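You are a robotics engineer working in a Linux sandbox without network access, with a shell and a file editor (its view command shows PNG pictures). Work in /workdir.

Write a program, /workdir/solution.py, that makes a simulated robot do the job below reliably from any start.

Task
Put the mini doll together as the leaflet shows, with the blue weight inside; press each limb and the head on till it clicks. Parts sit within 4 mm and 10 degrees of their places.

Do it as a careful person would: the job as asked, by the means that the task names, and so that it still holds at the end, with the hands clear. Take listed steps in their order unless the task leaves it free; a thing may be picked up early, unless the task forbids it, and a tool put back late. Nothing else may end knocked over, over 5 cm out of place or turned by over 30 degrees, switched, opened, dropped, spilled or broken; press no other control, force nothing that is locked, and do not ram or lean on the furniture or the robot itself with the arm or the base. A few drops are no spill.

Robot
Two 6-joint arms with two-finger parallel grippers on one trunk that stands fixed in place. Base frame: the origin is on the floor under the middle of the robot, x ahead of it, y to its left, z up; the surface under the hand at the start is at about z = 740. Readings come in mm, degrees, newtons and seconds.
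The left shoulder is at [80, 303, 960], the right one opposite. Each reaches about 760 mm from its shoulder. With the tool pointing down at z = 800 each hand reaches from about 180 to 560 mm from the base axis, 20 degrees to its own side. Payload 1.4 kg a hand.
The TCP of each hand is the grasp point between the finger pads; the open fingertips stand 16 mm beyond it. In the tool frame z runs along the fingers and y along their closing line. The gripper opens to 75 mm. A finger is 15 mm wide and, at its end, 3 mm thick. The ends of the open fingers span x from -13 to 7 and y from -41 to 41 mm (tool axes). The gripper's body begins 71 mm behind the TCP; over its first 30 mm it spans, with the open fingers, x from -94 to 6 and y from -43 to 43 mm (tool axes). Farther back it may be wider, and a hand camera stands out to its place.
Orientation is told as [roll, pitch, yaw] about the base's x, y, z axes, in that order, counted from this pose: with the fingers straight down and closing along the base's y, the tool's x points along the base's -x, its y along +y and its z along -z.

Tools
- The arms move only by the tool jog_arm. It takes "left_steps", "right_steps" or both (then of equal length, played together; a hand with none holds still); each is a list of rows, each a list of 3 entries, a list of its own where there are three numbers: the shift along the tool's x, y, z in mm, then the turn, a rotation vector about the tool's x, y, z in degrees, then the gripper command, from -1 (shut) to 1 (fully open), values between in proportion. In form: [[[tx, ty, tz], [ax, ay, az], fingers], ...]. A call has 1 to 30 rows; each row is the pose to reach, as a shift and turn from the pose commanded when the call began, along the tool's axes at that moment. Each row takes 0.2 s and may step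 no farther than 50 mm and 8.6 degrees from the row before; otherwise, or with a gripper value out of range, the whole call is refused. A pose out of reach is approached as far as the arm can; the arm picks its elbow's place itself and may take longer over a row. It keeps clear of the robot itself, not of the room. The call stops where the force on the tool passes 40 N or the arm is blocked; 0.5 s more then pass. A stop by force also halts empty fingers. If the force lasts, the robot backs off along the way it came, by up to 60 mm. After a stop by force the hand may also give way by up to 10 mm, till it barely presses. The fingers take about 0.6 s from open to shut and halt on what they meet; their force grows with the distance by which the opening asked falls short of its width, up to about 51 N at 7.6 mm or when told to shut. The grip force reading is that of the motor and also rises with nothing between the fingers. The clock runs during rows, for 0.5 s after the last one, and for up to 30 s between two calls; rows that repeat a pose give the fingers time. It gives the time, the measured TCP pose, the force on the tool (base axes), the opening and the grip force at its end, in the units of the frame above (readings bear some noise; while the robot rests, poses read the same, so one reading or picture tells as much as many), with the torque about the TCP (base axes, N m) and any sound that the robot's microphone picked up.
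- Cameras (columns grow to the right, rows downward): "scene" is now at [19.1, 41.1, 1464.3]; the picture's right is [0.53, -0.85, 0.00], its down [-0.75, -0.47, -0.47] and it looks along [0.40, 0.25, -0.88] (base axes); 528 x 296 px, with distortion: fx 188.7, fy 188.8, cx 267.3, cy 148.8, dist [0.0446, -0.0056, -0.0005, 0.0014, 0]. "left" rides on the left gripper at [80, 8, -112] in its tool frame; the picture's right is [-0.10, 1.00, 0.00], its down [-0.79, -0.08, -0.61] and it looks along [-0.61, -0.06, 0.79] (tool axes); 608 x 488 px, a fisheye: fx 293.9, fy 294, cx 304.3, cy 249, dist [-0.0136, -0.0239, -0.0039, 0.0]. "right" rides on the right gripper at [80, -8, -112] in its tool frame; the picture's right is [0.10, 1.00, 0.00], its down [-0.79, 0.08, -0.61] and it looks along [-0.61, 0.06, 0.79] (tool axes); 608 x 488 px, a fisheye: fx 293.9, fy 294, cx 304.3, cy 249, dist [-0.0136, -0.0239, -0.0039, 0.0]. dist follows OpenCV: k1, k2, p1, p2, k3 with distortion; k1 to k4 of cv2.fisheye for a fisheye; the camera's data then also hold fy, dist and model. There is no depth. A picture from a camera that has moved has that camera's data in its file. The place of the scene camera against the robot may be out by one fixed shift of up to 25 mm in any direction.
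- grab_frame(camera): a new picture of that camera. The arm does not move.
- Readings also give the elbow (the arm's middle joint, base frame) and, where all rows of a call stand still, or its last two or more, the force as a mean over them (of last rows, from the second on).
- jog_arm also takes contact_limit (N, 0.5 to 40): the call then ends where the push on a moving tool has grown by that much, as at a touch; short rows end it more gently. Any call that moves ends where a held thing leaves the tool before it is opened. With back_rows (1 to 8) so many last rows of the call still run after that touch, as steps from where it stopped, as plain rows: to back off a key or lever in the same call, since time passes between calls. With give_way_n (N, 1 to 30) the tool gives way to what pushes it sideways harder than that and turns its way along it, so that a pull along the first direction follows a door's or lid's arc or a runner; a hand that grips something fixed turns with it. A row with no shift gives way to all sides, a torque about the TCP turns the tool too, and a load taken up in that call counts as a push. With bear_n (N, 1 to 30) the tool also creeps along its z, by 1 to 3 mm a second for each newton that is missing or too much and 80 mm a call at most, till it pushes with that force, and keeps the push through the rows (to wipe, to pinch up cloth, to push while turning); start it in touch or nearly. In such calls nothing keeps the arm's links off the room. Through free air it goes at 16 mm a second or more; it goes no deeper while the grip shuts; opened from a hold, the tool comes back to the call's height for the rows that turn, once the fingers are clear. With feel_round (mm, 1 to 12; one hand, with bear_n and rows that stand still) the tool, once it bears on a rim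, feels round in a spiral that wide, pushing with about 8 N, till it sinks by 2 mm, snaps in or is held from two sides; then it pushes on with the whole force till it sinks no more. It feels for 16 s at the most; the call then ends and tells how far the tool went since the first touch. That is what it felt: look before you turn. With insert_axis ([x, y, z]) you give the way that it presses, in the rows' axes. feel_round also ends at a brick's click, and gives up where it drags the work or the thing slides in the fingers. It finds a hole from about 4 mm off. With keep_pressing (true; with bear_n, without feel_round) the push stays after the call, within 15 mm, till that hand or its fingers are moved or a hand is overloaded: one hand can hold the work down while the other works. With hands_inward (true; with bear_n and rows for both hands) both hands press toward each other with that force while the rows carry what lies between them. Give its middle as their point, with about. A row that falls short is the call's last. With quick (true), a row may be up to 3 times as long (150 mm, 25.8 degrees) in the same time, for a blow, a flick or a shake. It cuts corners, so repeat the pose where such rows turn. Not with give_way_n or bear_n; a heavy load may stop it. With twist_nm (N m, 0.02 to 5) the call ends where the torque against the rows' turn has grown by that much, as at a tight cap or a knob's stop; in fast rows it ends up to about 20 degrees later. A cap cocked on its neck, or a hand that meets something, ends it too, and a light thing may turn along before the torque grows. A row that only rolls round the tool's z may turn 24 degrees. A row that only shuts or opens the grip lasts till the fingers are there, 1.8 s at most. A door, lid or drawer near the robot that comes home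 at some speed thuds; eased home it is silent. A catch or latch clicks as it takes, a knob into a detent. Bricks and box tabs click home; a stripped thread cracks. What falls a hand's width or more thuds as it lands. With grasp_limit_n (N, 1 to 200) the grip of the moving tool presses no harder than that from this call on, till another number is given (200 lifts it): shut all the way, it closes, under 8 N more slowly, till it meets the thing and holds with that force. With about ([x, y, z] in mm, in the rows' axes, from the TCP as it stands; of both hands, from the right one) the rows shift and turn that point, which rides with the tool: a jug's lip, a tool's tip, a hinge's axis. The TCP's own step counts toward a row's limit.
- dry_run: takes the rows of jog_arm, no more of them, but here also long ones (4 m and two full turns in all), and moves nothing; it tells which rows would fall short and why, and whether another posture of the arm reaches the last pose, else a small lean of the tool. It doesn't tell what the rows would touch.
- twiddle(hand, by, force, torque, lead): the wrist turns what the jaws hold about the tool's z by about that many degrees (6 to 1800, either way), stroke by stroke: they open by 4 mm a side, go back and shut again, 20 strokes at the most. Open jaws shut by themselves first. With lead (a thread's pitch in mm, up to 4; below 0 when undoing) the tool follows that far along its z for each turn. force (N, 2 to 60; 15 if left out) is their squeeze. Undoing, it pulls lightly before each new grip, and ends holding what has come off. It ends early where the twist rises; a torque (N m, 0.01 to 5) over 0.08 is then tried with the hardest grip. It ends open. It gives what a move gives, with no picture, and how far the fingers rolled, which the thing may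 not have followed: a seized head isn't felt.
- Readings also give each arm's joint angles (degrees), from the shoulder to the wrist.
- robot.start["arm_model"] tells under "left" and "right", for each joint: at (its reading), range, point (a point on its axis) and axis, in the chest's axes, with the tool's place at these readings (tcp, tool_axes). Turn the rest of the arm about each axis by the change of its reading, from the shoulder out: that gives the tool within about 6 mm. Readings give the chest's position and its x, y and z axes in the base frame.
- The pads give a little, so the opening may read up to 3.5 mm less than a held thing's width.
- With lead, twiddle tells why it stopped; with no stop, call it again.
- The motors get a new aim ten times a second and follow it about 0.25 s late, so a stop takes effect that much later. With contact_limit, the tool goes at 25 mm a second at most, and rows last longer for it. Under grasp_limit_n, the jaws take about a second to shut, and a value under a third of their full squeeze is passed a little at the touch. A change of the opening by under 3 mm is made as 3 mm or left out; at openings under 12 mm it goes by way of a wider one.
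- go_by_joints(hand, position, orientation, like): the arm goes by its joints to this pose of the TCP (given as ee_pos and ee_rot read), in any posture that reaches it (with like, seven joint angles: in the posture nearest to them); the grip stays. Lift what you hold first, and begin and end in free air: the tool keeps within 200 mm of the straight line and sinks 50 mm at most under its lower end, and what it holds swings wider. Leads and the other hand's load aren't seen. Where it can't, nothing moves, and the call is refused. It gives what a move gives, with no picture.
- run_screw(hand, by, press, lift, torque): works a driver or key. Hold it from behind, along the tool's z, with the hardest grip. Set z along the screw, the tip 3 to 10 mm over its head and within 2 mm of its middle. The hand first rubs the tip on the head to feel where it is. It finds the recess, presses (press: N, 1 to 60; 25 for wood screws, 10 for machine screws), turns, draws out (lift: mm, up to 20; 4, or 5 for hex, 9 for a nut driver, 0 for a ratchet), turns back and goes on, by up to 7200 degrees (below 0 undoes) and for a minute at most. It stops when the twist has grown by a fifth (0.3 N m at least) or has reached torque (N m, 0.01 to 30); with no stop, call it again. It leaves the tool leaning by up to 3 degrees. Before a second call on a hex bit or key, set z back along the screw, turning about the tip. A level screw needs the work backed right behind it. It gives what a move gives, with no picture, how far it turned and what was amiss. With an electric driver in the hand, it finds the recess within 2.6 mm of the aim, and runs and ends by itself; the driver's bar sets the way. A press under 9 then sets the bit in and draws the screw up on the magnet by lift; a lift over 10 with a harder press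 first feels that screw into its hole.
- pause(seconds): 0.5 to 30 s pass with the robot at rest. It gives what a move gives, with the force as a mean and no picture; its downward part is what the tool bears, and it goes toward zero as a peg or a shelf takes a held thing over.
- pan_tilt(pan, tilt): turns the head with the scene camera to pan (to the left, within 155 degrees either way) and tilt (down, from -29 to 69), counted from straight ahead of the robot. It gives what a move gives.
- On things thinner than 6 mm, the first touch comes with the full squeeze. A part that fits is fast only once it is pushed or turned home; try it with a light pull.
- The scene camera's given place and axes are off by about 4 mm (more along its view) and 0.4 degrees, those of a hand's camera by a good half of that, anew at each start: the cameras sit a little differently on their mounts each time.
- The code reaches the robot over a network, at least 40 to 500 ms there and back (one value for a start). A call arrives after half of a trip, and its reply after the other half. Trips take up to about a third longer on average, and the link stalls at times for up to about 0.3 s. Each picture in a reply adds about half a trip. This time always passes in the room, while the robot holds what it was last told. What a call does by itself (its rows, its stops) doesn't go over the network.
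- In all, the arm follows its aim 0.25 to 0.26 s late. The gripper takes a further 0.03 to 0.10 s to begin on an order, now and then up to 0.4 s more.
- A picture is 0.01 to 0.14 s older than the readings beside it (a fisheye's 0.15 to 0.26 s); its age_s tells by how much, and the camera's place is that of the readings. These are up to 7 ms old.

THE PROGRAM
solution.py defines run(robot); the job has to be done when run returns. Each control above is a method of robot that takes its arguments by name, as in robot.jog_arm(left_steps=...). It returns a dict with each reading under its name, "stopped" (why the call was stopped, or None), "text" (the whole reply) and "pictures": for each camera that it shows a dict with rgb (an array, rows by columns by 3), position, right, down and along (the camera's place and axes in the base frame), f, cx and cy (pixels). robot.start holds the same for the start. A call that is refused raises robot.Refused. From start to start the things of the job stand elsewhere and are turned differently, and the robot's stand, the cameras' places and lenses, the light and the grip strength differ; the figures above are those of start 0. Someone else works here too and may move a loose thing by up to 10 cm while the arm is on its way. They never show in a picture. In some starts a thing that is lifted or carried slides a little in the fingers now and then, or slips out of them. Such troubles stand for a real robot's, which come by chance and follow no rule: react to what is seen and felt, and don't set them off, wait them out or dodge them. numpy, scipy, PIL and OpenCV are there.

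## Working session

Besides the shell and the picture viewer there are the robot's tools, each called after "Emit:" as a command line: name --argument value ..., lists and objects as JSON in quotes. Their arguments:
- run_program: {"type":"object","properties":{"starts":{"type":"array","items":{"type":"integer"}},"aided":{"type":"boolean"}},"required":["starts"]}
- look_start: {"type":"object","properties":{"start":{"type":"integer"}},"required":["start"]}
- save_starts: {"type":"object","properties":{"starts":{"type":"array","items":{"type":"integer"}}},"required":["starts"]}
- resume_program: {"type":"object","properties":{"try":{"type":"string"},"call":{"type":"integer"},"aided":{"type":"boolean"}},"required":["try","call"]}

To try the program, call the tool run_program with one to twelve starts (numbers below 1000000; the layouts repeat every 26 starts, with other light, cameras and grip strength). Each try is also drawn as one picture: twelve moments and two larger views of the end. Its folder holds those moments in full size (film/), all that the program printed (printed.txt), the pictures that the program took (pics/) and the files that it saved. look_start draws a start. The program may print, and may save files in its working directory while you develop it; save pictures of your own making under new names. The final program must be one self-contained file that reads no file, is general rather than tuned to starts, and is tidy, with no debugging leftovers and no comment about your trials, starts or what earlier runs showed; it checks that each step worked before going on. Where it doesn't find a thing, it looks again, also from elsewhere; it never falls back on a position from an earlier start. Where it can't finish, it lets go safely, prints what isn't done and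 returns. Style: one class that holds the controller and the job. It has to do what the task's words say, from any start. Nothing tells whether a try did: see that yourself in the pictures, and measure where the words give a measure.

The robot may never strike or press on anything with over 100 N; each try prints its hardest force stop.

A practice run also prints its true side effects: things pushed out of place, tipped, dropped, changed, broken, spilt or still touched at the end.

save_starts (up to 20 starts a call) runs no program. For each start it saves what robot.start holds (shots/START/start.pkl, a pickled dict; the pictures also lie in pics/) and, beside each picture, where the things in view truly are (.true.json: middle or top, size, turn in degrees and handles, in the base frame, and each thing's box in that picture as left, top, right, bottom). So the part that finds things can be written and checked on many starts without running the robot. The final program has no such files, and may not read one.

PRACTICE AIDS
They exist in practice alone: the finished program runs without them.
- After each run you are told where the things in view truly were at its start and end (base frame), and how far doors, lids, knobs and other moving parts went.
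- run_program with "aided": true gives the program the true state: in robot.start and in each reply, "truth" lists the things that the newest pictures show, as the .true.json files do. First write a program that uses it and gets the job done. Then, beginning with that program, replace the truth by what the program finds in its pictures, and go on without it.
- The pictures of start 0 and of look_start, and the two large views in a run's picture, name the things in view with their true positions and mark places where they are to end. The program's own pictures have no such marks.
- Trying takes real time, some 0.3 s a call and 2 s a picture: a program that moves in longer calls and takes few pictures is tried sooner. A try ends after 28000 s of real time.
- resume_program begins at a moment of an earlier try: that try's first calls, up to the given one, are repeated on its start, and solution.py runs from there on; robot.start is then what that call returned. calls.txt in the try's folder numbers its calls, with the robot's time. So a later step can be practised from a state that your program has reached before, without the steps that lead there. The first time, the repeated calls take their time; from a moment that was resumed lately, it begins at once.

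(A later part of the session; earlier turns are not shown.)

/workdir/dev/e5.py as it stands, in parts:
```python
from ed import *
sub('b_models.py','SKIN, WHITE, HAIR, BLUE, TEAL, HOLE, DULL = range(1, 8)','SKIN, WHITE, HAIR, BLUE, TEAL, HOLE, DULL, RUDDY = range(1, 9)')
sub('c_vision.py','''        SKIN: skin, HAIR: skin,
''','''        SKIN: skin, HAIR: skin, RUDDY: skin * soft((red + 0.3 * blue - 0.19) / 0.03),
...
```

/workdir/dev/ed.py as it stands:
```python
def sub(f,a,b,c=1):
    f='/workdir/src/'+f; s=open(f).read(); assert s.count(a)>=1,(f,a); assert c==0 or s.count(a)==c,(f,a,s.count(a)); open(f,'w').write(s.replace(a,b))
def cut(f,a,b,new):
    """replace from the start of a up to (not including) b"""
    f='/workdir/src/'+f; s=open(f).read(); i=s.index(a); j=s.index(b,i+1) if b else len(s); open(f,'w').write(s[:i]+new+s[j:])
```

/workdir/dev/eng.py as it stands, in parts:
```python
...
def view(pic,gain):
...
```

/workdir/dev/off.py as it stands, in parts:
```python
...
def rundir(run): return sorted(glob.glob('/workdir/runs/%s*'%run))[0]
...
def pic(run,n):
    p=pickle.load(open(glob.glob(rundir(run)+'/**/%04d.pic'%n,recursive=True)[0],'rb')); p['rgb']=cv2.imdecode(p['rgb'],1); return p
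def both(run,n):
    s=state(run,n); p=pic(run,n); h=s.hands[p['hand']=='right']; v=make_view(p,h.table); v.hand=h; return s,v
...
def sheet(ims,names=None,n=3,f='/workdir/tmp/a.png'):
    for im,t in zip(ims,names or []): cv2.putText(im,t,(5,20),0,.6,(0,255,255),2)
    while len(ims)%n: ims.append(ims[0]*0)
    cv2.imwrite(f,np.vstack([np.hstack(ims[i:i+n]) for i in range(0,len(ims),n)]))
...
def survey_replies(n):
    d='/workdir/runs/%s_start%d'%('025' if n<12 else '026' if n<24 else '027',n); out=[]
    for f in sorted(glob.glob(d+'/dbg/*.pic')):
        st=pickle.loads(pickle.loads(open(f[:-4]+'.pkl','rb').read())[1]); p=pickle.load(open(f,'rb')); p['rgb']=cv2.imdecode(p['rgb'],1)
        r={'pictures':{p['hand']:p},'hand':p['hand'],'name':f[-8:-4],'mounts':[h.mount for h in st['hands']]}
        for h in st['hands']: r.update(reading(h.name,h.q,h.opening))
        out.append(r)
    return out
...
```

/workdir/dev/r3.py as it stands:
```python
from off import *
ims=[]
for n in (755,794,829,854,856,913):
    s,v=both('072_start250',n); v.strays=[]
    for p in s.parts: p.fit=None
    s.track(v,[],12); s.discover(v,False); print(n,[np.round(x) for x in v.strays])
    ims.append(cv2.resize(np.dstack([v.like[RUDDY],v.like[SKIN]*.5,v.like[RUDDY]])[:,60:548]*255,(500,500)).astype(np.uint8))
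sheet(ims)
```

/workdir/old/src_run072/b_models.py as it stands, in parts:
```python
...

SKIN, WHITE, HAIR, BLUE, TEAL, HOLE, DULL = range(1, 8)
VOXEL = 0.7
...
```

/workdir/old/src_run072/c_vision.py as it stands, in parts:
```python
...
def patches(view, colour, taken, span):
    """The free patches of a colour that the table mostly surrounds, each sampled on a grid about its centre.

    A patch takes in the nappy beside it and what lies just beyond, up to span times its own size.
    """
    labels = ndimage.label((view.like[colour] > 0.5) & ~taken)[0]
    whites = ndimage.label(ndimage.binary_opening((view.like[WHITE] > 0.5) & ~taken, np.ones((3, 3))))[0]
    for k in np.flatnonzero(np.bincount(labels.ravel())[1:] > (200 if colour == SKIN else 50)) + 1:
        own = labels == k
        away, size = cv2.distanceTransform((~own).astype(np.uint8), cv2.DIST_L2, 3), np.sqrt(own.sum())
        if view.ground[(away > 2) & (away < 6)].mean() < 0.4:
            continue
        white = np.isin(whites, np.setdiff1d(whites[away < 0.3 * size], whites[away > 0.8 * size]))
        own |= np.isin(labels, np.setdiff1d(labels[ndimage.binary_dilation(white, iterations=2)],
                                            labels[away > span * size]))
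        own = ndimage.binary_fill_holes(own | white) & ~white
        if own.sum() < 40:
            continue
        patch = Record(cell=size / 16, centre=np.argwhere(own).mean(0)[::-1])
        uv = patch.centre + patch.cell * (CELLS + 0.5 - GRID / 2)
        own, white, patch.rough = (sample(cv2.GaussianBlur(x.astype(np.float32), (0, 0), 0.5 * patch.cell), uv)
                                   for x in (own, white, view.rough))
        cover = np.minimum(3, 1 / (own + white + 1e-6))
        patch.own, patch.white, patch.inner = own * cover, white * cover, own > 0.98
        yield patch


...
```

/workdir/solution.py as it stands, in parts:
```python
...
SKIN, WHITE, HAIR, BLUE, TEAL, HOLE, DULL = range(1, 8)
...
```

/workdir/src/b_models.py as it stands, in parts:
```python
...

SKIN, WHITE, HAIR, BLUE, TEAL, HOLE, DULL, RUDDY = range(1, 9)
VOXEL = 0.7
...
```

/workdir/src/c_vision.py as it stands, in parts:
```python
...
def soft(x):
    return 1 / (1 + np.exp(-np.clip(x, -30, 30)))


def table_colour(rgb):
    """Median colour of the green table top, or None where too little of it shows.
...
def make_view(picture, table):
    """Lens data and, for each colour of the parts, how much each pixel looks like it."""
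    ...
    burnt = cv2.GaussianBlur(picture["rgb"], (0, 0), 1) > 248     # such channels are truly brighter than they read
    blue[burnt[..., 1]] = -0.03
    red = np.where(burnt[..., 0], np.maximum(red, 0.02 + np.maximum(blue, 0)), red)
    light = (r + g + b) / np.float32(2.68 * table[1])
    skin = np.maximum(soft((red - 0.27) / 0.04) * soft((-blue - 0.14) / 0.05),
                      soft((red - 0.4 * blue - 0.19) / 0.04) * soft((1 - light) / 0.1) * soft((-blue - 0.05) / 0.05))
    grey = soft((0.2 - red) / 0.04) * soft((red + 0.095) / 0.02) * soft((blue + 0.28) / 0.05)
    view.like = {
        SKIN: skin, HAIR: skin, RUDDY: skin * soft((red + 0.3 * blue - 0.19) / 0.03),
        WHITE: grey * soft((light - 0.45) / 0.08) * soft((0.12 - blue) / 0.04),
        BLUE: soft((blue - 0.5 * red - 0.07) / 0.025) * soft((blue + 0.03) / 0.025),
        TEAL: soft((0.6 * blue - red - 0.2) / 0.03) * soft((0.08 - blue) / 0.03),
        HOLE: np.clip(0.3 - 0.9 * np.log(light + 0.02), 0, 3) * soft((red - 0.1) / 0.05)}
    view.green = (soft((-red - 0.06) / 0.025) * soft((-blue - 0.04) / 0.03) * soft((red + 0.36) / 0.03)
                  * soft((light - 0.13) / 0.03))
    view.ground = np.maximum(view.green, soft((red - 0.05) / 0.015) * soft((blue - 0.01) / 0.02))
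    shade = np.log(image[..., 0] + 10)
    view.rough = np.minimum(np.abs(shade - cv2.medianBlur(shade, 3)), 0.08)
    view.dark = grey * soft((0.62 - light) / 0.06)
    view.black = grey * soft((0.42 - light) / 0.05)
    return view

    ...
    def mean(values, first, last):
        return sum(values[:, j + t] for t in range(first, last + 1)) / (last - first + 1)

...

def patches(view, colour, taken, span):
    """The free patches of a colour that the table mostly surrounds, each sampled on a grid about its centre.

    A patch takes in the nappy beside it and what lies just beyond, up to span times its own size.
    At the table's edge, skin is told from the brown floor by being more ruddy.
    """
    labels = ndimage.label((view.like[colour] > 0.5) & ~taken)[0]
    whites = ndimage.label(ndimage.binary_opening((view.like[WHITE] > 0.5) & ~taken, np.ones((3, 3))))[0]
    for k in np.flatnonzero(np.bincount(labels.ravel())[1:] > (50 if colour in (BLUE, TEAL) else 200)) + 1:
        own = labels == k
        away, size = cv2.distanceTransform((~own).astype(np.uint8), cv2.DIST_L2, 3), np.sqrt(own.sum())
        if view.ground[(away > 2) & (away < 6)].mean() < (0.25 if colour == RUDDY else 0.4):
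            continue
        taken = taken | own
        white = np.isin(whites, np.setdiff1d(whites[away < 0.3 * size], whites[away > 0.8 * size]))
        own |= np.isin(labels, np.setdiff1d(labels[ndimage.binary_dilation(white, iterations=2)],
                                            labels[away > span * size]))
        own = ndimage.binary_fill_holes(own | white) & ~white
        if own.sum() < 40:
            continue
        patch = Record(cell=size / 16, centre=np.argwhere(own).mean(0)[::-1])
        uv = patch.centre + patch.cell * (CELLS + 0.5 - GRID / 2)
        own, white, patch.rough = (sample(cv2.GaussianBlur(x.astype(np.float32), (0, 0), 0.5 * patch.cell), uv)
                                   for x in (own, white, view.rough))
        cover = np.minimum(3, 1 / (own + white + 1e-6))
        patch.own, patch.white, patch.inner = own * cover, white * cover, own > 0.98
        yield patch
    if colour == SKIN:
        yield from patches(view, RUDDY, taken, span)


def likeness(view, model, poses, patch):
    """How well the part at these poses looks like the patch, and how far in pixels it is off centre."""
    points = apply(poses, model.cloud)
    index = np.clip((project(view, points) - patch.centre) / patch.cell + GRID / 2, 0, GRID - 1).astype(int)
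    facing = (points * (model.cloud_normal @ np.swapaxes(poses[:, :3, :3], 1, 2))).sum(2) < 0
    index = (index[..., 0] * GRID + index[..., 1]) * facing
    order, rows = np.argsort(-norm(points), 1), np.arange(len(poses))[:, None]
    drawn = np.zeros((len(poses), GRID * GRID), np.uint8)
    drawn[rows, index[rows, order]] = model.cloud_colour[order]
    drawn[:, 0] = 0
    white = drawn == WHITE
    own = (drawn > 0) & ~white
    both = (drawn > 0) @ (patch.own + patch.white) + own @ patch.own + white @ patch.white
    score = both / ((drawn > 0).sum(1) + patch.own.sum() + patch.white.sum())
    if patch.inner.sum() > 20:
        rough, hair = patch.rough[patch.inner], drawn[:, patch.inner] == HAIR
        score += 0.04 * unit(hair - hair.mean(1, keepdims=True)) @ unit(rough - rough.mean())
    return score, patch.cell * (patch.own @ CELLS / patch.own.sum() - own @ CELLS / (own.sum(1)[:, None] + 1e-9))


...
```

```bash
cd /workdir; cat src/n_skills.py src/o_run.py
```

```text
    # --------------------------------------------------------------- handling

    def find_in_place(self, hand, part):
        """Looks at a part that is about to be touched, which must not have gone far."""
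        before, wanted = self.where(part), (part, self.handle(part))
        for again in (False, True):
            self.slacken(hand, 4 * again)
            self.look(hand, *wanted, any_way=again)
            if part.pose is not None and any(p.fit and p.fit.good for p in wanted):
                break
        else:
            if part.pose is not None:
                self.forget(part)
            raise Setback("the %s is not where it was" % part.kind)
        change = twist_of(inverse(before) @ self.where(part))
        if norm(change[:3]) > 40 or norm(change[3:]) > 25:
            raise Setback("the %s has moved" % part.kind)

    def gentle(self, part):
        """The squeeze with which a part is carried; it is harder for one that has to be set right."""
        return 3 if part is self.soother else min(5 + 2 * len(self.family(part)), 16) * (1 + part.awry)

    def grip(self, hand, part, grasp, squeeze):
        """Comes down on a part, looking on the way, and shuts the fingers on it."""
        hand.asked = self.width(part.kind)
        top = HOVER if joint_margin(self.joints_for(hand, raised(self.where(part) @ grasp, HOVER))) > 1 else LOW_HOVER
        self.travel(hand, raised(self.where(part) @ grasp, top))
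        for heights, step in (((top - 10, 40), 12), ((40, 14), 8), ((14, 0), 4)):
            self.find_in_place(hand, part)
            goal = self.where(part) @ grasp
            if self.spare(hand, goal, hand.asked, self.family(part)) < 0:
                raise Setback("no room to take the %s" % part.kind)
            self.check(hand, self.slide(hand, *raised(goal, np.array(heights)), step=step))
        self.look(hand, part)
        self.settle(hand, self.where(part) @ grasp)
        self.check(hand, self.set_grip(hand, 0, squeeze))
        if hand.opening < 3:
            self.forget(part)
            raise Setback("the fingers missed the %s" % part.kind)
        self.put_in_fingers(hand, part)

    def inspect(self, hand, part):
        """Finds how a part sits in the fingers, in which it may have slid; tells whether it shows."""
        for mm, degrees in ((1, 3), (4, 12), (7, 30)):
            self.loosen(part, mm, degrees)
            if self.look(hand, part):
                return True
            self.check(hand, True)
        return False

    def pick(self, hand, part, grasp):
        self.park(self.other(hand))
        if part.parent is hand:
            return
        part.awry = not lies_as_usual(part.kind, self.where(part))
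        self.grip(hand, part, grasp, self.gentle(part))
        self.hand_over(part, hand)
        self.inspect(hand, part)
        self.check(hand, self.slide(hand, raised(self.where(hand), 30), step=8))

    def release(self, hand, part):
        """Opens the fingers round a part, which settles as they do, and looks at it."""
        self.set_grip(hand, self.width(part.kind))
        self.slacken(hand, 1)
        self.loosen(self.root(part), 1, 2)
        self.look(hand, part)

    def withdraw(self, hand, back=0):
        """Backs off by so much and rises clear."""
        clear, hand.way_out = self.where(hand) @ shift(0, 0, -back), None
        self.slide(hand, clear, raised(clear, HOVER - back), step=8)

    def put_down(self, hand, part, station):
        """Sets the held part down till it bears on the table."""
        def goal(height):
            return raised(station @ inverse(part.pose), height)

        self.travel(hand, goal(30))
        for height, step in ((16, 8), (7, 5)):
            self.inspect(hand, part)
            if self.spare(hand, goal(0), hand.opening, self.family(part)) < 0:
                raise Setback("no room to set the %s down" % part.kind)
            self.check(hand, self.slide(hand, goal(height), step=step))
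        self.settle(hand, goal(6))
        self.check(hand, self.slide(hand, goal(-6), step=3, learn=False))
        self.play([(hand, np.array([hand.q + hand.bias] * 3))])
        self.hand_over(part, None)
        self.loosen(part, 1.5, 4)
        self.put_on_table(part)
        self.release(hand, part)
        self.withdraw(hand)
        if lies_as_usual(part.kind, station) and not part.awry:
            self.loosen(part, 1, 2)
            self.find_in_place(hand, part)
        elif part.pose is not None:
            self.forget(part)

    def drag(self, hand, part, lane):
        """Lays the shut fingertips over a part and draws it along, from the first of two poses to the second."""
        lane = inverse(self.where(part)) @ lane
        self.park(self.other(hand))
        hand.asked = 0
        for height in (LOW_HOVER, 15):
            self.travel(hand, raised(self.where(part) @ lane[0], height))
            self.find_in_place(hand, part)
        self.slide(hand, *raised(self.where(part) @ lane, -28), step=3, learn=False)
        self.forget(part)
        self.withdraw(hand)
        self.set_grip(hand, OPEN)

    # ------------------------------------------------------------- assembling

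    def aimed(self, plan, gap, aside=0):
        """Tool pose at which the held part is so far out of its seat."""
        return self.where(self.torso) @ shift(plan.job.out * gap + aside) @ plan.seat @ inverse(plan.part.pose)

    def offset(self, plan):
        """How far the part is out of its seat and how far aside, in the torso's frame, and by how much it is turned."""
        pose = inverse(self.where(self.torso)) @ self.where(plan.part)
        away, turned = pose[:3, 3] - plan.seat[:3, 3], norm(twist_of(inverse(plan.seat) @ pose)[3:])
        return away @ plan.job.out, away - plan.job.out * (away @ plan.job.out), turned

    def check_grasp(self, plan, allowance):
        """The part has to sit in the fingers so that the hand can bring it home."""
        hand, part, job = plan.hand, plan.part, plan.job
        lane = np.array([self.aimed(plan, gap) for gap in (RELEASE * (part is self.weight), job.entry + RUN_UP)])
        if min(self.spare(hand, lane, hand.opening, [part]), tilt_of(lane[0]) - job.tilts[0] + 6) + allowance < 0:
            part.firm = False
            raise Setback("the %s has slid in the fingers" % part.kind)

    def watch(self, plan, touched=0.0):
        """The cameras look at the part and the doll, which may have given way where they were touched."""
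        for doubt in (touched, touched + 1.5, touched + 4):
            self.loosen(plan.part, 0.1 + doubt, 0.3 + 2.5 * doubt)
            self.loosen(self.torso, 0.1 + doubt, 0.3 + 2 * doubt)
            seen = {}
            for hand in plan.watchers:
                self.slacken(hand, 0.15 + min(touched, 0.5))
                self.look(hand, self.torso, plan.part)
                seen[hand] = {part for part in self.parts if part.fit and part.fit.good}
            self.check(plan.hand, True)
            together = doubt > touched or plan.holder or plan.part is self.soother
            if (set.union(*seen.values()) if together else seen[plan.watchers[0]]) >= {self.torso, plan.part}:
                return
        raise Setback("lost sight of the %s or of the doll" % plan.part.kind)

    def observe(self, plan):
        """The other hand lends its camera, from the side."""
        helper, job = self.other(plan.hand), plan.job
        lane = [self.where(plan.hand), self.aimed(plan, job.entry), raised(self.aimed(plan, 0), HOVER)]
        lane = self.body(plan.hand, np.array(lane), plan.hand.opening)
        points = apply(self.where(self.torso), plan.seat[:3, 3] + np.outer(job.entry + np.array([0, -20, 50]), job.out))
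        sight = points[0] - (self.aimed(plan, job.entry) @ plan.hand.mount)[:3, 3]
        tool = self.viewpoint(helper, points, 160, 70 if job.out[2] else 55, lane.reshape(-1, 4), sight)[1]
        if tool is not None:
            self.travel(helper, tool)
            plan.watchers.insert(0, helper)

    def hold(self, plan):
        """The other hand takes the torso and holds it down; for the soother, it puts a finger behind the head."""
        helper, site, job = self.other(plan.hand), self.where(self.torso), plan.job
        cost, blocked = self.assess(helper, site @ job.holds, OPEN, self.family(self.torso), [plan.part])
        apart = arm_gaps(self.body(helper, site @ job.holds, OPEN),
                         self.body(plan.hand, self.aimed(plan, 0), plan.hand.opening))
        cost += 10 * self.bother(blocked) + 2 * np.clip(1 - apart / 30, 0, 2) ** 2 + 3 * (apart < 10)
        cost += (25 if job.kind in LIMBS else 1) * job.holds[:, 1, 1] ** 2
        if cost.min() > 10:
            raise Setback("no room to hold the doll")
        pose, plan.holder, plan.watchers = shift(job.out) @ job.holds[cost.argmin()], helper, [helper, plan.hand]
        if job.kind in LIMBS:
            self.grip(helper, self.torso, pose, FIRM)
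            self.put_on_table(self.torso)
        else:
            helper.asked = OPEN
            self.travel(helper, raised(site @ pose, 50))
            self.watch(plan, 2)
            self.check(helper, self.slide(helper, *raised(self.where(self.torso) @ pose, np.array([50, 0])), step=4))
        self.watch(plan, 0.7)

    def engage(self, plan):
        """Strokes towards the seat, each aimed by how the last one missed, till the part has entered."""
        hand, entry, aim, touched = plan.hand, plan.job.entry, np.zeros(3), 0
        for attempt in range(16):
            self.check_grasp(plan, 3)
            self.check(hand, self.slide(hand, self.aimed(plan, entry + 12, aim), step=4))
            self.check(hand, self.slide(hand, self.aimed(plan, entry + 3, aim), step=1.5, learn=False))
            self.watch(plan, touched)
            gap, aside, _ = self.offset(plan)
            touched = 0.5 * (norm(aside) < plan.job.play + min(0.15 * attempt, 0.9) and not self.clicked)
            if touched:
                self.check(hand, self.slide(hand, self.aimed(plan, entry - 6, aim), step=1.2, learn=False))
            if touched and not self.clicked:
                self.watch(plan, touched)
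                gap, aside, _ = self.offset(plan)
            if self.clicked or (gap < entry - 2.5 and (plan.part is not self.soother or norm(aside) < 2.3)):
                return
            aim -= aside * max(1 / (attempt + 1.5), 0.3)
        raise Setback("the %s won't enter" % plan.part.kind)

    def pulse(self, plan, force, lean):
        """One push on the part, with the holder pushing back. Leaning keeps the hands' bodies apart."""
        site = self.where(self.torso)
        push, point = -force * site[:3, :3] @ plan.job.out, apply(site, plan.seat[:3, 3])
        leads = [(plan.hand, self.strain(plan.hand, push, point))]
        if plan.holder:
            leads.append((plan.holder, self.strain(plan.holder, -0.7 * push, point)
                          + self.strain(plan.holder, -0.4 * force * UP * (plan.job.kind in LIMBS), site[:3, 3])))
        shares, plans = np.r_[np.linspace(0, 1, 8), 1, 1, np.linspace(1, 0, 7)], []
        for hand, lead in leads:
            tools = forward(hand.name, backward(hand.name, hand.command) + lead * shares[:, None])
            plans.append((hand, backward(hand.name, tools @ turn(1, -lean * shares))))
        return self.play(plans)

    def press(self, plan):
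        """Pushes harder and harder till the part clicks, and enters it anew where it has come askew."""
        lean, (force, most) = 0, (3, 12) if plan.part is self.soother else (8, 28)
        for _ in range(12):
            gap, aside, turned = self.offset(plan)
            if not self.clicked and (gap > plan.job.entry - 2 or norm(aside) > 2 or turned > 4):
                self.check(plan.hand, self.slide(plan.hand, self.aimed(plan, gap, aside), step=1.5, learn=False))
                self.engage(plan)
            done = self.clicked or self.pulse(plan, force, lean)
            if self.clicked:
                return
            force, lean = (min(force + 3, most), lean) if done else (force, min(lean + 6, 18))
            self.watch(plan, 0.7)
        raise Setback("the %s doesn't click" % plan.part.kind)

    def seated(self, plan):
        """Whether the picture just taken, or one from elsewhere, shows the part at its place."""
        for slope in (None, 50, 25, 65, 40):
            if slope:
                self.loosen(self.torso, 1, 2)
                middle = apply(self.where(plan.part), plan.part.model.middle)
                self.visit(middle[None], 170, slope, self.torso, plan.part)
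            if self.torso.pose is None:
                return False
            if plan.part.fit and plan.part.fit.good:
                gap, aside, turned = self.offset(plan)
                if np.hypot(gap, norm(aside)) < 4 and turned < 10:
                    return True
        return False

    def assemble(self, plan):
        """Takes the part, brings it to its seat, makes it fast and lets go."""
        hand, part, job = plan.hand, plan.part, plan.job
        plan.holder, plan.watchers, part.firm = None, [hand], True
        self.pick(hand, part, plan.grasp)
        self.travel(hand, raised(self.aimed(plan, job.entry + RUN_UP), 50 - 35 * job.out[2]))
        shows = self.inspect(hand, part)
        self.find_in_place(hand, self.torso)
        self.check_grasp(plan, 0 if shows else -np.inf)
        self.check(hand, self.slide(hand, raised(self.aimed(plan, job.entry + RUN_UP), 12 - 12 * job.out[2]), step=8))
        if part is self.soother:
            self.hold(plan)
        else:
            self.observe(plan)
            self.watch(plan, 2)
        hand.way_out, self.clicked = self.where(self.torso)[:3, :3] @ job.out * (job.entry + 20), False
        self.engage(plan)
        if part is self.weight:
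            self.slide(hand, self.aimed(plan, RELEASE), step=4, learn=False)
        elif not self.clicked:
            self.check(hand, self.set_grip(hand, 0, 10 if part is self.soother else FIRM))
            self.watch(plan, 0.5)
            if job.kind in LIMBS:
                self.hold(plan)
            self.press(plan)
        self.leave(plan)

    def undo(self, plan):
        """The part is not at its place after all, so its job is to be done again."""
        self.forget(plan.part)
        self.done.remove(plan)
        self.jobs = sorted(self.jobs + [plan.job], key=lambda job: job.rank)

    def leave(self, plan):
        """Lets go of the part and of the doll, and checks that the part stays at its place."""
        hand, part, light = plan.hand, plan.part, plan.part is self.soother
        self.assume(part, self.torso, plan.seat, 1, 3)
        self.jobs.remove(plan.job)
        self.done.append(plan)
        self.shaken = True
        if light:
            self.withdraw(plan.holder)
            self.park(plan.holder)
        self.release(hand, part)
        seen = part.fit.good
        self.withdraw(hand, 25 * light)
        self.look(hand, self.torso, part)
        if plan.holder and not light:
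            self.park(hand)
            self.release(plan.holder, self.torso)
            self.withdraw(plan.holder)
        if not (seen or self.seated(plan)):
            self.undo(plan)
            raise Setback("the %s is not at its place" % part.kind)

    # ---------------------------------------------------------- the whole job

    def recover(self):
        """After a setback: draws a part back from its seat, lets go of whatever is not carried, and rises."""
        self.rest()
        for hand in sorted(self.hands, key=lambda h: not self.held(h)):
            hand.failures.append(self.where(hand))
            if self.held(hand) and hand.opening < 3:
                self.forget(self.held(hand))
            if hand.asked == 0 and not self.held(hand):
                self.play([(hand, np.linspace(backward(hand.name, hand.command), hand.q, 5))])
                self.set_grip(hand, hand.wide)
            if hand.way_out is not None:
                self.slide(hand, shift(hand.way_out) @ self.where(hand), step=4)
            if self.held(hand):
                self.set_grip(hand, 0, self.gentle(self.held(hand)))
            if self.where(hand)[2, 3] < TABLE + 2 * HOVER:
                self.withdraw(hand)
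            if hand.adrift:
                self.anchor(hand, np.clip(hand.q, JOINT_LOW + 2, JOINT_HIGH - 2))
            hand.way_out = None
        if self.torso.pose is not None and not self.torso.parent:
            self.loosen(self.torso, 2, 4)

    def review(self):
        """Looks whether all that shows on the doll is still at its place; what isn't is to be done again."""
        for plan in self.done[::-1]:
            hidden = plan.part is self.weight and self.head.parent is self.torso
            if not (hidden or self.seated(plan)):
                self.undo(plan)
        self.shaken = False

    def step(self):
        """Does the next thing that is to be done."""
        if not self.shots:
            self.survey()
        elif self.missing():
            if not self.search(*self.missing()):
                self.setbacks += 4
                raise Setback("not found: " + ", ".join(part.kind for part in self.missing()))
        elif self.unsure():
            self.confirm(self.unsure()[0])
        elif self.shaken and self.where(self.torso)[2, 2] > 0.95 and not self.carried():
            self.review()
        else:
            plan = self.prepare()
            if plan:
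                self.assemble(plan)
                self.setbacks, self.shaken = 0, not self.jobs
                for part in self.parts:
                    part.moves = 0
                for hand in self.hands:
                    hand.failures = []

    def let_go(self, part):
        """Lowers a held part where it is, as far as there is room, and opens the fingers."""
        hand = part.parent
        tools = raised(self.where(hand), -np.arange(0, 300, 3))
        free = np.cumprod(self.clearance(hand, self.joints_for(hand, tools)) > -1).sum()
        self.slide(hand, tools[max(free - 1, 0)], step=4, learn=False)
        self.set_grip(hand, hand.wide)
        self.forget(part)
        self.withdraw(hand)

    def finish(self):
        """Sets down what is still held and takes both hands clear."""
        for attempt in range(5):
            try:
                if self.carried():
                    (self.restage if attempt < 3 else self.let_go)(self.carried())
                if not self.carried():
                    for hand in sorted(self.hands, key=lambda h: -self.where(h)[2, 3]):
                        self.park(hand)
                    return
            except (Setback, self.robot.Refused):
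                self.recover()

    def run(self):
        for _ in range(200):
            if self.setbacks > 22 or not (self.jobs or self.shaken):
                break
            try:
                self.step()
            except (Setback, self.robot.Refused) as setback:
                print("Setback:", setback)
                self.setbacks += 1
                self.recover()
        self.finish()
        print("Not fitted: " + ", ".join(job.kind for job in self.jobs) if self.jobs else "The doll is put together.")


def run(robot):
    DollMaker(robot).run()
```

```bash
cd /workdir/dev; export OMP_NUM_THREADS=1 OPENBLAS_NUM_THREADS=1
python3 - <<'E'
from ed import *
f='c_vision.py'
sub(f,"RUDDY: skin * soft((red + 0.3 * blue - 0.19) / 0.03),","RUDDY: skin * soft((red + 0.3 * blue - 0.06) / 0.02),")
sub(f,'''    labels = ndimage.label((view.like[colour] > 0.5) & ~taken)[0]
''','''    labels = ndimage.label((view.like[colour] > 0.5) & ~taken)[0]
    if colour == SKIN:
        ruddy = ndimage.binary_opening(cv2.GaussianBlur(view.like[RUDDY], (0, 0), 1) > 0.5, iterations=2)
        share = np.bincount(labels.ravel(), ruddy.ravel()) / np.maximum(np.bincount(labels.ravel()), 1)
        on_floor = (share < 0.5) & (np.bincount(labels.ravel()) > 3000)
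        labels = ndimage.label((labels > 0) & (ruddy | ~on_floor[labels]))[0]
''')
sub(f,"> (50 if colour in (BLUE, TEAL) else 200))","> (200 if colour == SKIN else 50))")
sub(f,"< (0.25 if colour == RUDDY else 0.4):","< 0.3:")
sub(f,"        taken = taken | own\n","")
sub(f,"    if colour == SKIN:\n        yield from patches(view, RUDDY, taken, span)\n","")
E
python3 r3.py
```

```text
#755 FOUND head [283.  49. 775.   1. 104.  55.] merit 0.92
755 [array([440., 150., 752.]), array([532., 141., 752.]), array([499., 258., 752.])]
794 [array([308.,  64., 752.])]
#829 FOUND head [283.  50. 776.   0. 104.  55.] merit 0.97
829 [array([ 533., -241.,  752.])]
#854 FOUND head [283.  49. 775.   2. 104.  57.] merit 0.89
854 []
856 [array([300.,  78., 752.])]
#913 FOUND head [283.  47. 776.   2. 105.  57.] merit 0.92
913 [array([427., 148., 752.])]
```

```bash
cd /workdir/dev; cat w2.py; echo -----; cat c4.py | head -40; echo ----; cat fz.py; cat ../tmp/fz0.txt | grep -v '^ok' ; wc -l ../tmp/fz0.txt
```

```text
from fake import *
import gc
def go(run,name):
    t=state(run,name); s=Fake.__new__(Fake); s.__dict__.update(t.__dict__); s.log=[]; s.film=[]; s.calls=s.looks=0; s.setbacks=0; t0=time.time()
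    try:
        for i in range(12):
            if not s.jobs: break
            plan=s.prepare()
            if plan: s.assemble(plan)
    except Setback as e: s.log.append('SETBACK %s'%e)
    print(run,name,'%.0fs'%(time.time()-t0),len(s.jobs),' '.join(s.log),flush=True)
if __name__=='__main__':
  for a in sys.argv[1:]: go(*a.split(':')); gc.collect()
-----
from off import *
ims=[];nm=[]
for n,h in (('1001','right'),('1027','left'),('1058','right'),('1020','right'),('1','right'),('1027','right')):
    p=pickle.load(open('/workdir/shots/%s/start.pkl'%n,'rb'))['pictures'][h]; t=table_colour(p['rgb']); v=make_view(p,t); print(n,t)
    im=np.clip(p['rgb']*(np.array([.84,1,.84])*140/t),0,255).astype(np.uint8)[...,::-1]
    cl=v.like[SKIN][...,None]*(0,120,255)+v.like[WHITE][...,None]*(255,255,255)+v.like[BLUE][...,None]*(255,0,0)+v.like[TEAL][...,None]*(255,255,0)+v.green[...,None]*(0,120,0)+(v.ground-v.green)[...,None]*(160,0,160)
    ims.append(np.vstack([cv2.resize(im,(456,366))[:330],cv2.resize(np.clip(cl,0,255).astype(np.uint8),(456,366))[:330]])); nm.append(n+h)
sheet(ims,nm,n=3)
----
"""planner fuzz: a part is dropped somewhere; fz.py make | fz.py FIRST LAST"""
from fake import *
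import fake,io,contextlib,copy
from multiprocessing import Pool
class Snap(Fake):
    def pick(s,hand,part,grasp):
        s.snaps.append(dict(n=s.n,part=part.index,parts=[(p.pose.copy(),p.parent.index if p.parent else None) for p in s.parts],jobs=[s.all.index(j) for j in s.jobs])); super().pick(hand,part,grasp)
def make(n):
    s=maker(survey_replies(0)[0],Snap); s.setup(n,3); s.snaps=[]; s.all=list(s.jobs)
    try:
        for i in range(24):
            if not s.jobs: break
            plan=s.prepare()
            if plan:
                s.assemble(plan)
                for p in s.parts: p.moves=0
    except Setback as e: print(n,e)
    print(n,len(s.jobs),sum('>' in l for l in s.log),flush=True)
    return s.snaps
class Drop(Fake):
    def put_on_table(s,part):
        P=s.where(part); Q=P@inverse(REST[part.kind]); a=np.arccos(min(Q[2,2],1))/RAD
        if a<SETTLES[part.kind]+1: part.pose=shift(P[0,3],P[1,3],TABLE)@turn(2,np.arctan2(Q[1,0]-Q[0,1],Q[0,0]+Q[1,1])/RAD)@REST[part.kind]
    def forget(s,part): pass
    def find_in_place(s,hand,part): pass
    def drag(s,hand,part,lane):
        s.log.append('DRAG:'+part.kind); part.pose=shift(.7*(lane[1]-lane[0])[:3,3])@part.pose
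    def rest(s): pass
def case(seed,show=False):
    r=np.random.default_rng(seed); S=[x for x in pickle.load(open('/workdir/tmp/snaps.pkl','rb')) if x['part'] or len(x['jobs'])>4]; x=S[r.integers(len(S))]
    s=maker(survey_replies(0)[0],Drop); s.setup(x['n'],seed); s.done=[None]*(7-len(x['jobs'])); s.jobs=[s.jobs[k] for k in x['jobs']]
    for p,(P,par) in zip(s.parts,x['parts']): p.pose=P; p.parent=None if par is None else s.parts[par]
    p=s.parts[x['part']]; m=s.whole_model(p); ways=ways_to_lie(p.kind,m,True); usual=ways[:1 if p.kind in ROUND else 36]; fallen=ways[len(usual):]
    if p.kind=='leg': fallen=fallen[fallen[:,2,0]<.7]
    others=np.vstack([s.bulk(q) for q in s.parts if q.parent is None and q is not p]); rolls=p.kind in ('head','weight')
    for _ in range(999):
        W=usual if r.random()<{'weight':.1,'head':.3}.get(p.kind,.6) else fallen; W=W[r.integers(len(W))]
        a,b=s.where(p)[:3,3],s.where(s.torso)[:3,3]; c=(a+(b-a)*r.random()*(r.random()<.4)+r.normal(size=3)*(55 if rolls else 20))*(1,1,0)
        P=shift(c+TABLE*UP-apply(W,p.model.middle)*(1,1,0))@W; gap=lambda P:ball_gaps(moved_balls(P,m.balls),others).min()
        if gap(P)<0: continue
        if rolls:
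            d=np.cross(P[:3,2],UP) if abs(P[2,2])<.7 else np.zeros(3); d=d*r.choice([-1,1])
            for _ in range(r.integers(100)):
                if gap(shift(d)@P)>-1: P=shift(d)@P
        if on_map(s.room.edge,apply(P,p.model.middle)[None])[0]>5: break
    p.pose=P; head='%d L%d %s%s at %d,%d gap %.0f'%(seed,x['n'],p.kind,'' if lies_as_usual(p.kind,P) else '~',*apply(P,p.model.middle)[:2],gap(P)); s.setbacks=1; t=time.time(); ok=False; s.log.append(''); s.shot()
    for i in range(40):
        if s.setbacks>12 or time.time()-t>150: break
        try:
            plan=s.prepare()
            if plan: ok=True; break
        except Setback as e:
            s.log.append('[%s]'%e); s.setbacks+=1
            for h in s.hands: h.failures.append(s.where(h))
            if show: traceback.print_exc()
    log=[l for i,l in enumerate(s.log) if l not in s.log[max(i-1,0):i]]
    print('ok  ' if ok else 'FAIL',head,'%.0fs sb%d'%(time.time()-t,s.setbacks),' '.join(log)[:330],flush=True)
    if show: draw(s)
    return s
if __name__=='__main__':
    if sys.argv[1]=='make': pickle.dump(sum(Pool(2).map(make,range(26),1),[]),open('/workdir/tmp/snaps.pkl','wb'))
    elif sys.argv[1]=='list': Pool(2).map(case,[int(a) for a in sys.argv[2:]],1)
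    elif len(sys.argv)==2: case(int(sys.argv[1]),True)
    else: Pool(2).map(case,range(int(sys.argv[1]),int(sys.argv[2])),1)
26 ../tmp/fz0.txt
```

```bash
cd /workdir/dev; export OMP_NUM_THREADS=1 OPENBLAS_NUM_THREADS=1
cat > r4.py <<'E'
from off import *
old={}
src=open('/workdir/old/src_run072/c_vision.py').read(); i=src.index('def patches'); j=src.index('def likeness')
exec(src[i:j].replace('def patches','def patches_old'),globals())
ims=[];nm=[]
for st in range(240,252):
    d=rundir('072_start%d'%st); fs=sorted(glob.glob(d+'/dbg/*.pic'))
    for f in fs[:10]+fs[10::12]:
        n=int(f[-8:-4]); p=pic('072_start%d'%st,n); t=table_colour(p['rgb'])
        if t is None: continue
        v=make_view(p,t); tk=np.zeros(v.ground.shape,bool)
        a=[(*np.round(x.centre),round(x.cell*16)) for x in patches_old(v,SKIN,tk,.8)]; b=[(*np.round(x.centre),round(x.cell*16)) for x in patches(v,SKIN,tk,.8)]
        gone=[x for x in a if x not in b]; new=[x for x in b if x not in a]
        if gone or new:
            print(st,n,'gone',np.array(gone).astype(int).tolist(),'new',np.array(new).astype(int).tolist(),flush=True)
            im=v.rgb[...,::-1].copy()
            for x in gone: cv2.circle(im,(int(x[0]),int(x[1])),int(x[2]/2)+5,(0,0,255),2)
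            for x in new: cv2.circle(im,(int(x[0]),int(x[1])),int(x[2]/2),(0,255,0),2)
            ims.append(cv2.resize(im,(304,244))); nm.append('%d %d'%(st,n))
sheet(ims[:30],nm[:30],n=6)
E
timeout 500 python3 r4.py | head -60
```

```text
240 12 gone [[259, 68, 138]] new []
240 22 gone [[425, 44, 62]] new []
240 29 gone [[335, 25, 102]] new []
240 32 gone [[459, 74, 93]] new []
240 134 gone [] new [[305, 12, 18]]
240 166 gone [] new [[298, 239, 61], [419, 241, 28], [121, 283, 43]]
240 201 gone [] new [[405, 68, 26]]
240 329 gone [] new [[295, 309, 67]]
240 615 gone [] new [[555, 138, 53]]
241 14 gone [[244, 87, 232]] new []
241 20 gone [[90, 84, 118]] new []
241 23 gone [[131, 28, 72], [393, 58, 94]] new []
241 31 gone [[302, 72, 238]] new []
241 37 gone [[471, 33, 84]] new [[459, 177, 33]]
241 40 gone [[482, 27, 67]] new []
241 45 gone [] new [[254, 35, 23]]
241 213 gone [] new [[197, 63, 26]]
241 271 gone [] new [[446, 187, 53], [35, 176, 16]]
241 436 gone [] new [[121, 275, 28]]
241 546 gone [] new [[126, 256, 102]]
241 581 gone [] new [[293, 67, 14]]
241 610 gone [] new [[389, 254, 18]]
242 20 gone [[72, 90, 88]] new []
242 22 gone [[423, 53, 70]] new []
242 27 gone [[315, 59, 210]] new []
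242 31 gone [[392, 73, 163]] new []
242 34 gone [[495, 49, 63]] new []
242 41 gone [] new [[284, 57, 25]]
242 145 gone [] new [[305, 51, 16], [310, 92, 54]]
242 182 gone [] new [[299, 231, 63], [23, 256, 46], [164, 254, 30]]
242 210 gone [] new [[524, 223, 57]]
242 253 gone [] new [[74, 91, 47]]
242 284 gone [] new [[144, 142, 25]]
242 495 gone [] new [[55, 83, 25]]
242 547 gone [] new [[55, 84, 23]]
242 629 gone [] new [[454, 196, 74]]
243 17 gone [[89, 87, 121]] new []
243 21 gone [[128, 29, 73], [396, 58, 93]] new []
243 29 gone [[308, 69, 230]] new []
243 35 gone [[473, 33, 82]] new []
243 38 gone [[484, 27, 65]] new []
243 82 gone [[96, 88, 138]] new [[414, 135, 26]]
243 128 gone [[73, 66, 63]] new [[425, 104, 30]]
243 192 gone [] new [[407, 63, 26]]
243 216 gone [] new [[383, 169, 56]]
243 256 gone [] new [[265, 344, 17]]
243 290 gone [[186, 61, 66]] new [[10, 234, 48], [396, 237, 59], [130, 232, 28]]
243 350 gone [] new [[281, 202, 98]]
243 376 gone [] new [[278, 231, 99], [363, 216, 21]]
243 537 gone [] new [[47, 87, 27]]
243 696 gone [[87, 66, 78]] new [[125, 29, 51]]
243 764 gone [] new [[308, 76, 114]]
244 11 gone [] new [[37, 97, 15]]
244 14 gone [[246, 69, 204]] new []
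244 17 gone [[165, 111, 198]] new []
244 34 gone [[376, 66, 168]] new []
244 38 gone [[494, 36, 65]] new []
244 46 gone [] new [[357, 54, 21]]
244 93 gone [] new [[184, 34, 15], [334, 265, 51]]
244 129 gone [] new [[405, 70, 16], [416, 115, 55]]Traceback (most recent call last):
  File "/workdir/dev/r4.py", line 15, in <module>
    print(st,n,'gone',np.array(gone).astype(int).tolist(),'new',np.array(new).astype(int).tolist(),flush=True)
    ~~~~~^^^^^^^^^^^^^^^^^^^^^^^^^^^^^^^^^^^^^^^^^^^^^^^^^^^^^^^^^^^^^^^^^^^^^^^^^^^^^^^^^^^^^^^^^^^^^^^^^^^^^
BrokenPipeError: [Errno 32] Broken pipe
Exception ignored on flushing sys.stdout:
BrokenPipeError: [Errno 32] Broken pipe
```

```bash
cd /workdir/dev; export OMP_NUM_THREADS=1 OPENBLAS_NUM_THREADS=1
python3 - <<'E'
from ed import *
f='c_vision.py'
cut(f,'def patches','    whites = ndimage','''def floor_of(view):
    """Where the brown floor shows: in large stretches that look like skin, but are less ruddy."""
    labels = ndimage.label(view.like[SKIN] > 0.5)[0]
    ruddy = ndimage.binary_opening(cv2.GaussianBlur(view.ruddy, (0, 0), 1) > 0.5, iterations=2)
    sizes = np.bincount(labels.ravel())
    return ((sizes > 3000) & (np.bincount(labels.ravel(), ruddy.ravel()) < sizes / 2))[labels] & (labels > 0) & ~ruddy


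def patches(view, colour, taken, span):
    """The free patches of a colour that table or floor mostly surround, each sampled on a grid about its centre.

    A patch takes in the nappy beside it and what lies just beyond, up to span times its own size.
    """
    floor = floor_of(view)
    ground = np.maximum(view.ground, 0.35 * floor)
    labels = ndimage.label((view.like[colour] > 0.5) & ~taken & ~floor)[0]
''')
sub(f,"view.ground[(away > 2) & (away < 6)].mean() < 0.3:","ground[(away > 2) & (away < 6)].mean() < 0.4:")
sub(f," RUDDY: skin * soft((red + 0.3 * blue - 0.06) / 0.02),","")
sub(f,"    view.green = (soft","    view.ruddy = skin * soft((red + 0.3 * blue - 0.06) / 0.02)\n    view.green = (soft")
sub(f,"that table or floor mostly surround,","that the table mostly surrounds,")
sub('b_models.py',", DULL, RUDDY = range(1, 9)",", DULL = range(1, 8)")
E
sed -i 's/v.like\[RUDDY\]/v.ruddy/g' r3.py; python3 r3.py;  timeout 500 python3 r4.py > ../tmp/r4.txt; grep -v 'new \[\]' ../tmp/r4.txt | head -50; sed -i 's/        if gone or new:/        if new:/' r4.py
```

```text
#755 FOUND head [283.  49. 775.   1. 104.  55.] merit 0.92
755 [array([440., 150., 752.]), array([532., 141., 752.]), array([499., 258., 752.])]
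794 [array([308.,  64., 752.])]
#829 FOUND head [283.  50. 776.   0. 104.  55.] merit 0.97
829 [array([ 533., -241.,  752.])]
#854 FOUND head [283.  49. 775.   2. 104.  57.] merit 0.89
854 []
856 [array([300.,  78., 752.])]
#913 FOUND head [283.  47. 776.   2. 105.  57.] merit 0.92
913 [array([427., 148., 752.])]
243 350 gone [] new [[281, 202, 98]]
243 376 gone [] new [[363, 216, 21]]
243 696 gone [[87, 66, 78]] new [[125, 29, 51]]
244 458 gone [] new [[271, 202, 91]]
244 623 gone [] new [[145, 100, 132]]
248 561 gone [] new [[259, 194, 115]]
249 376 gone [] new [[186, 275, 39]]
250 439 gone [] new [[152, 250, 33]]
250 856 gone [] new [[252, 178, 82]]
250 913 gone [[490, 88, 132]] new [[475, 149, 54]]
250 1031 gone [] new [[208, 10, 35]]
251 179 gone [] new [[297, 225, 68]]
251 268 gone [] new [[393, 231, 50]]
251 595 gone [[196, 210, 174]] new [[246, 212, 174]]
```

```bash
cd /workdir/dev; export OMP_NUM_THREADS=1 OPENBLAS_NUM_THREADS=1
cat > r5.py <<'E'
from off import *
ims=[];nm=[]
for st,n in ((243,350),(243,376),(244,458),(244,623),(248,561),(251,179),(251,268),(251,595),(249,376)):
    s,v=both('072_start%d'%st,n); fl=floor_of(v); im=v.rgb[...,::-1].copy(); im[fl]=im[fl]*.5+(128,0,0)
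    ims.append(cv2.resize(im,(456,366))); nm.append('%d %d'%(st,n))
sheet(ims,nm)
E
python3 r5.py
```

```text
(no output)
```

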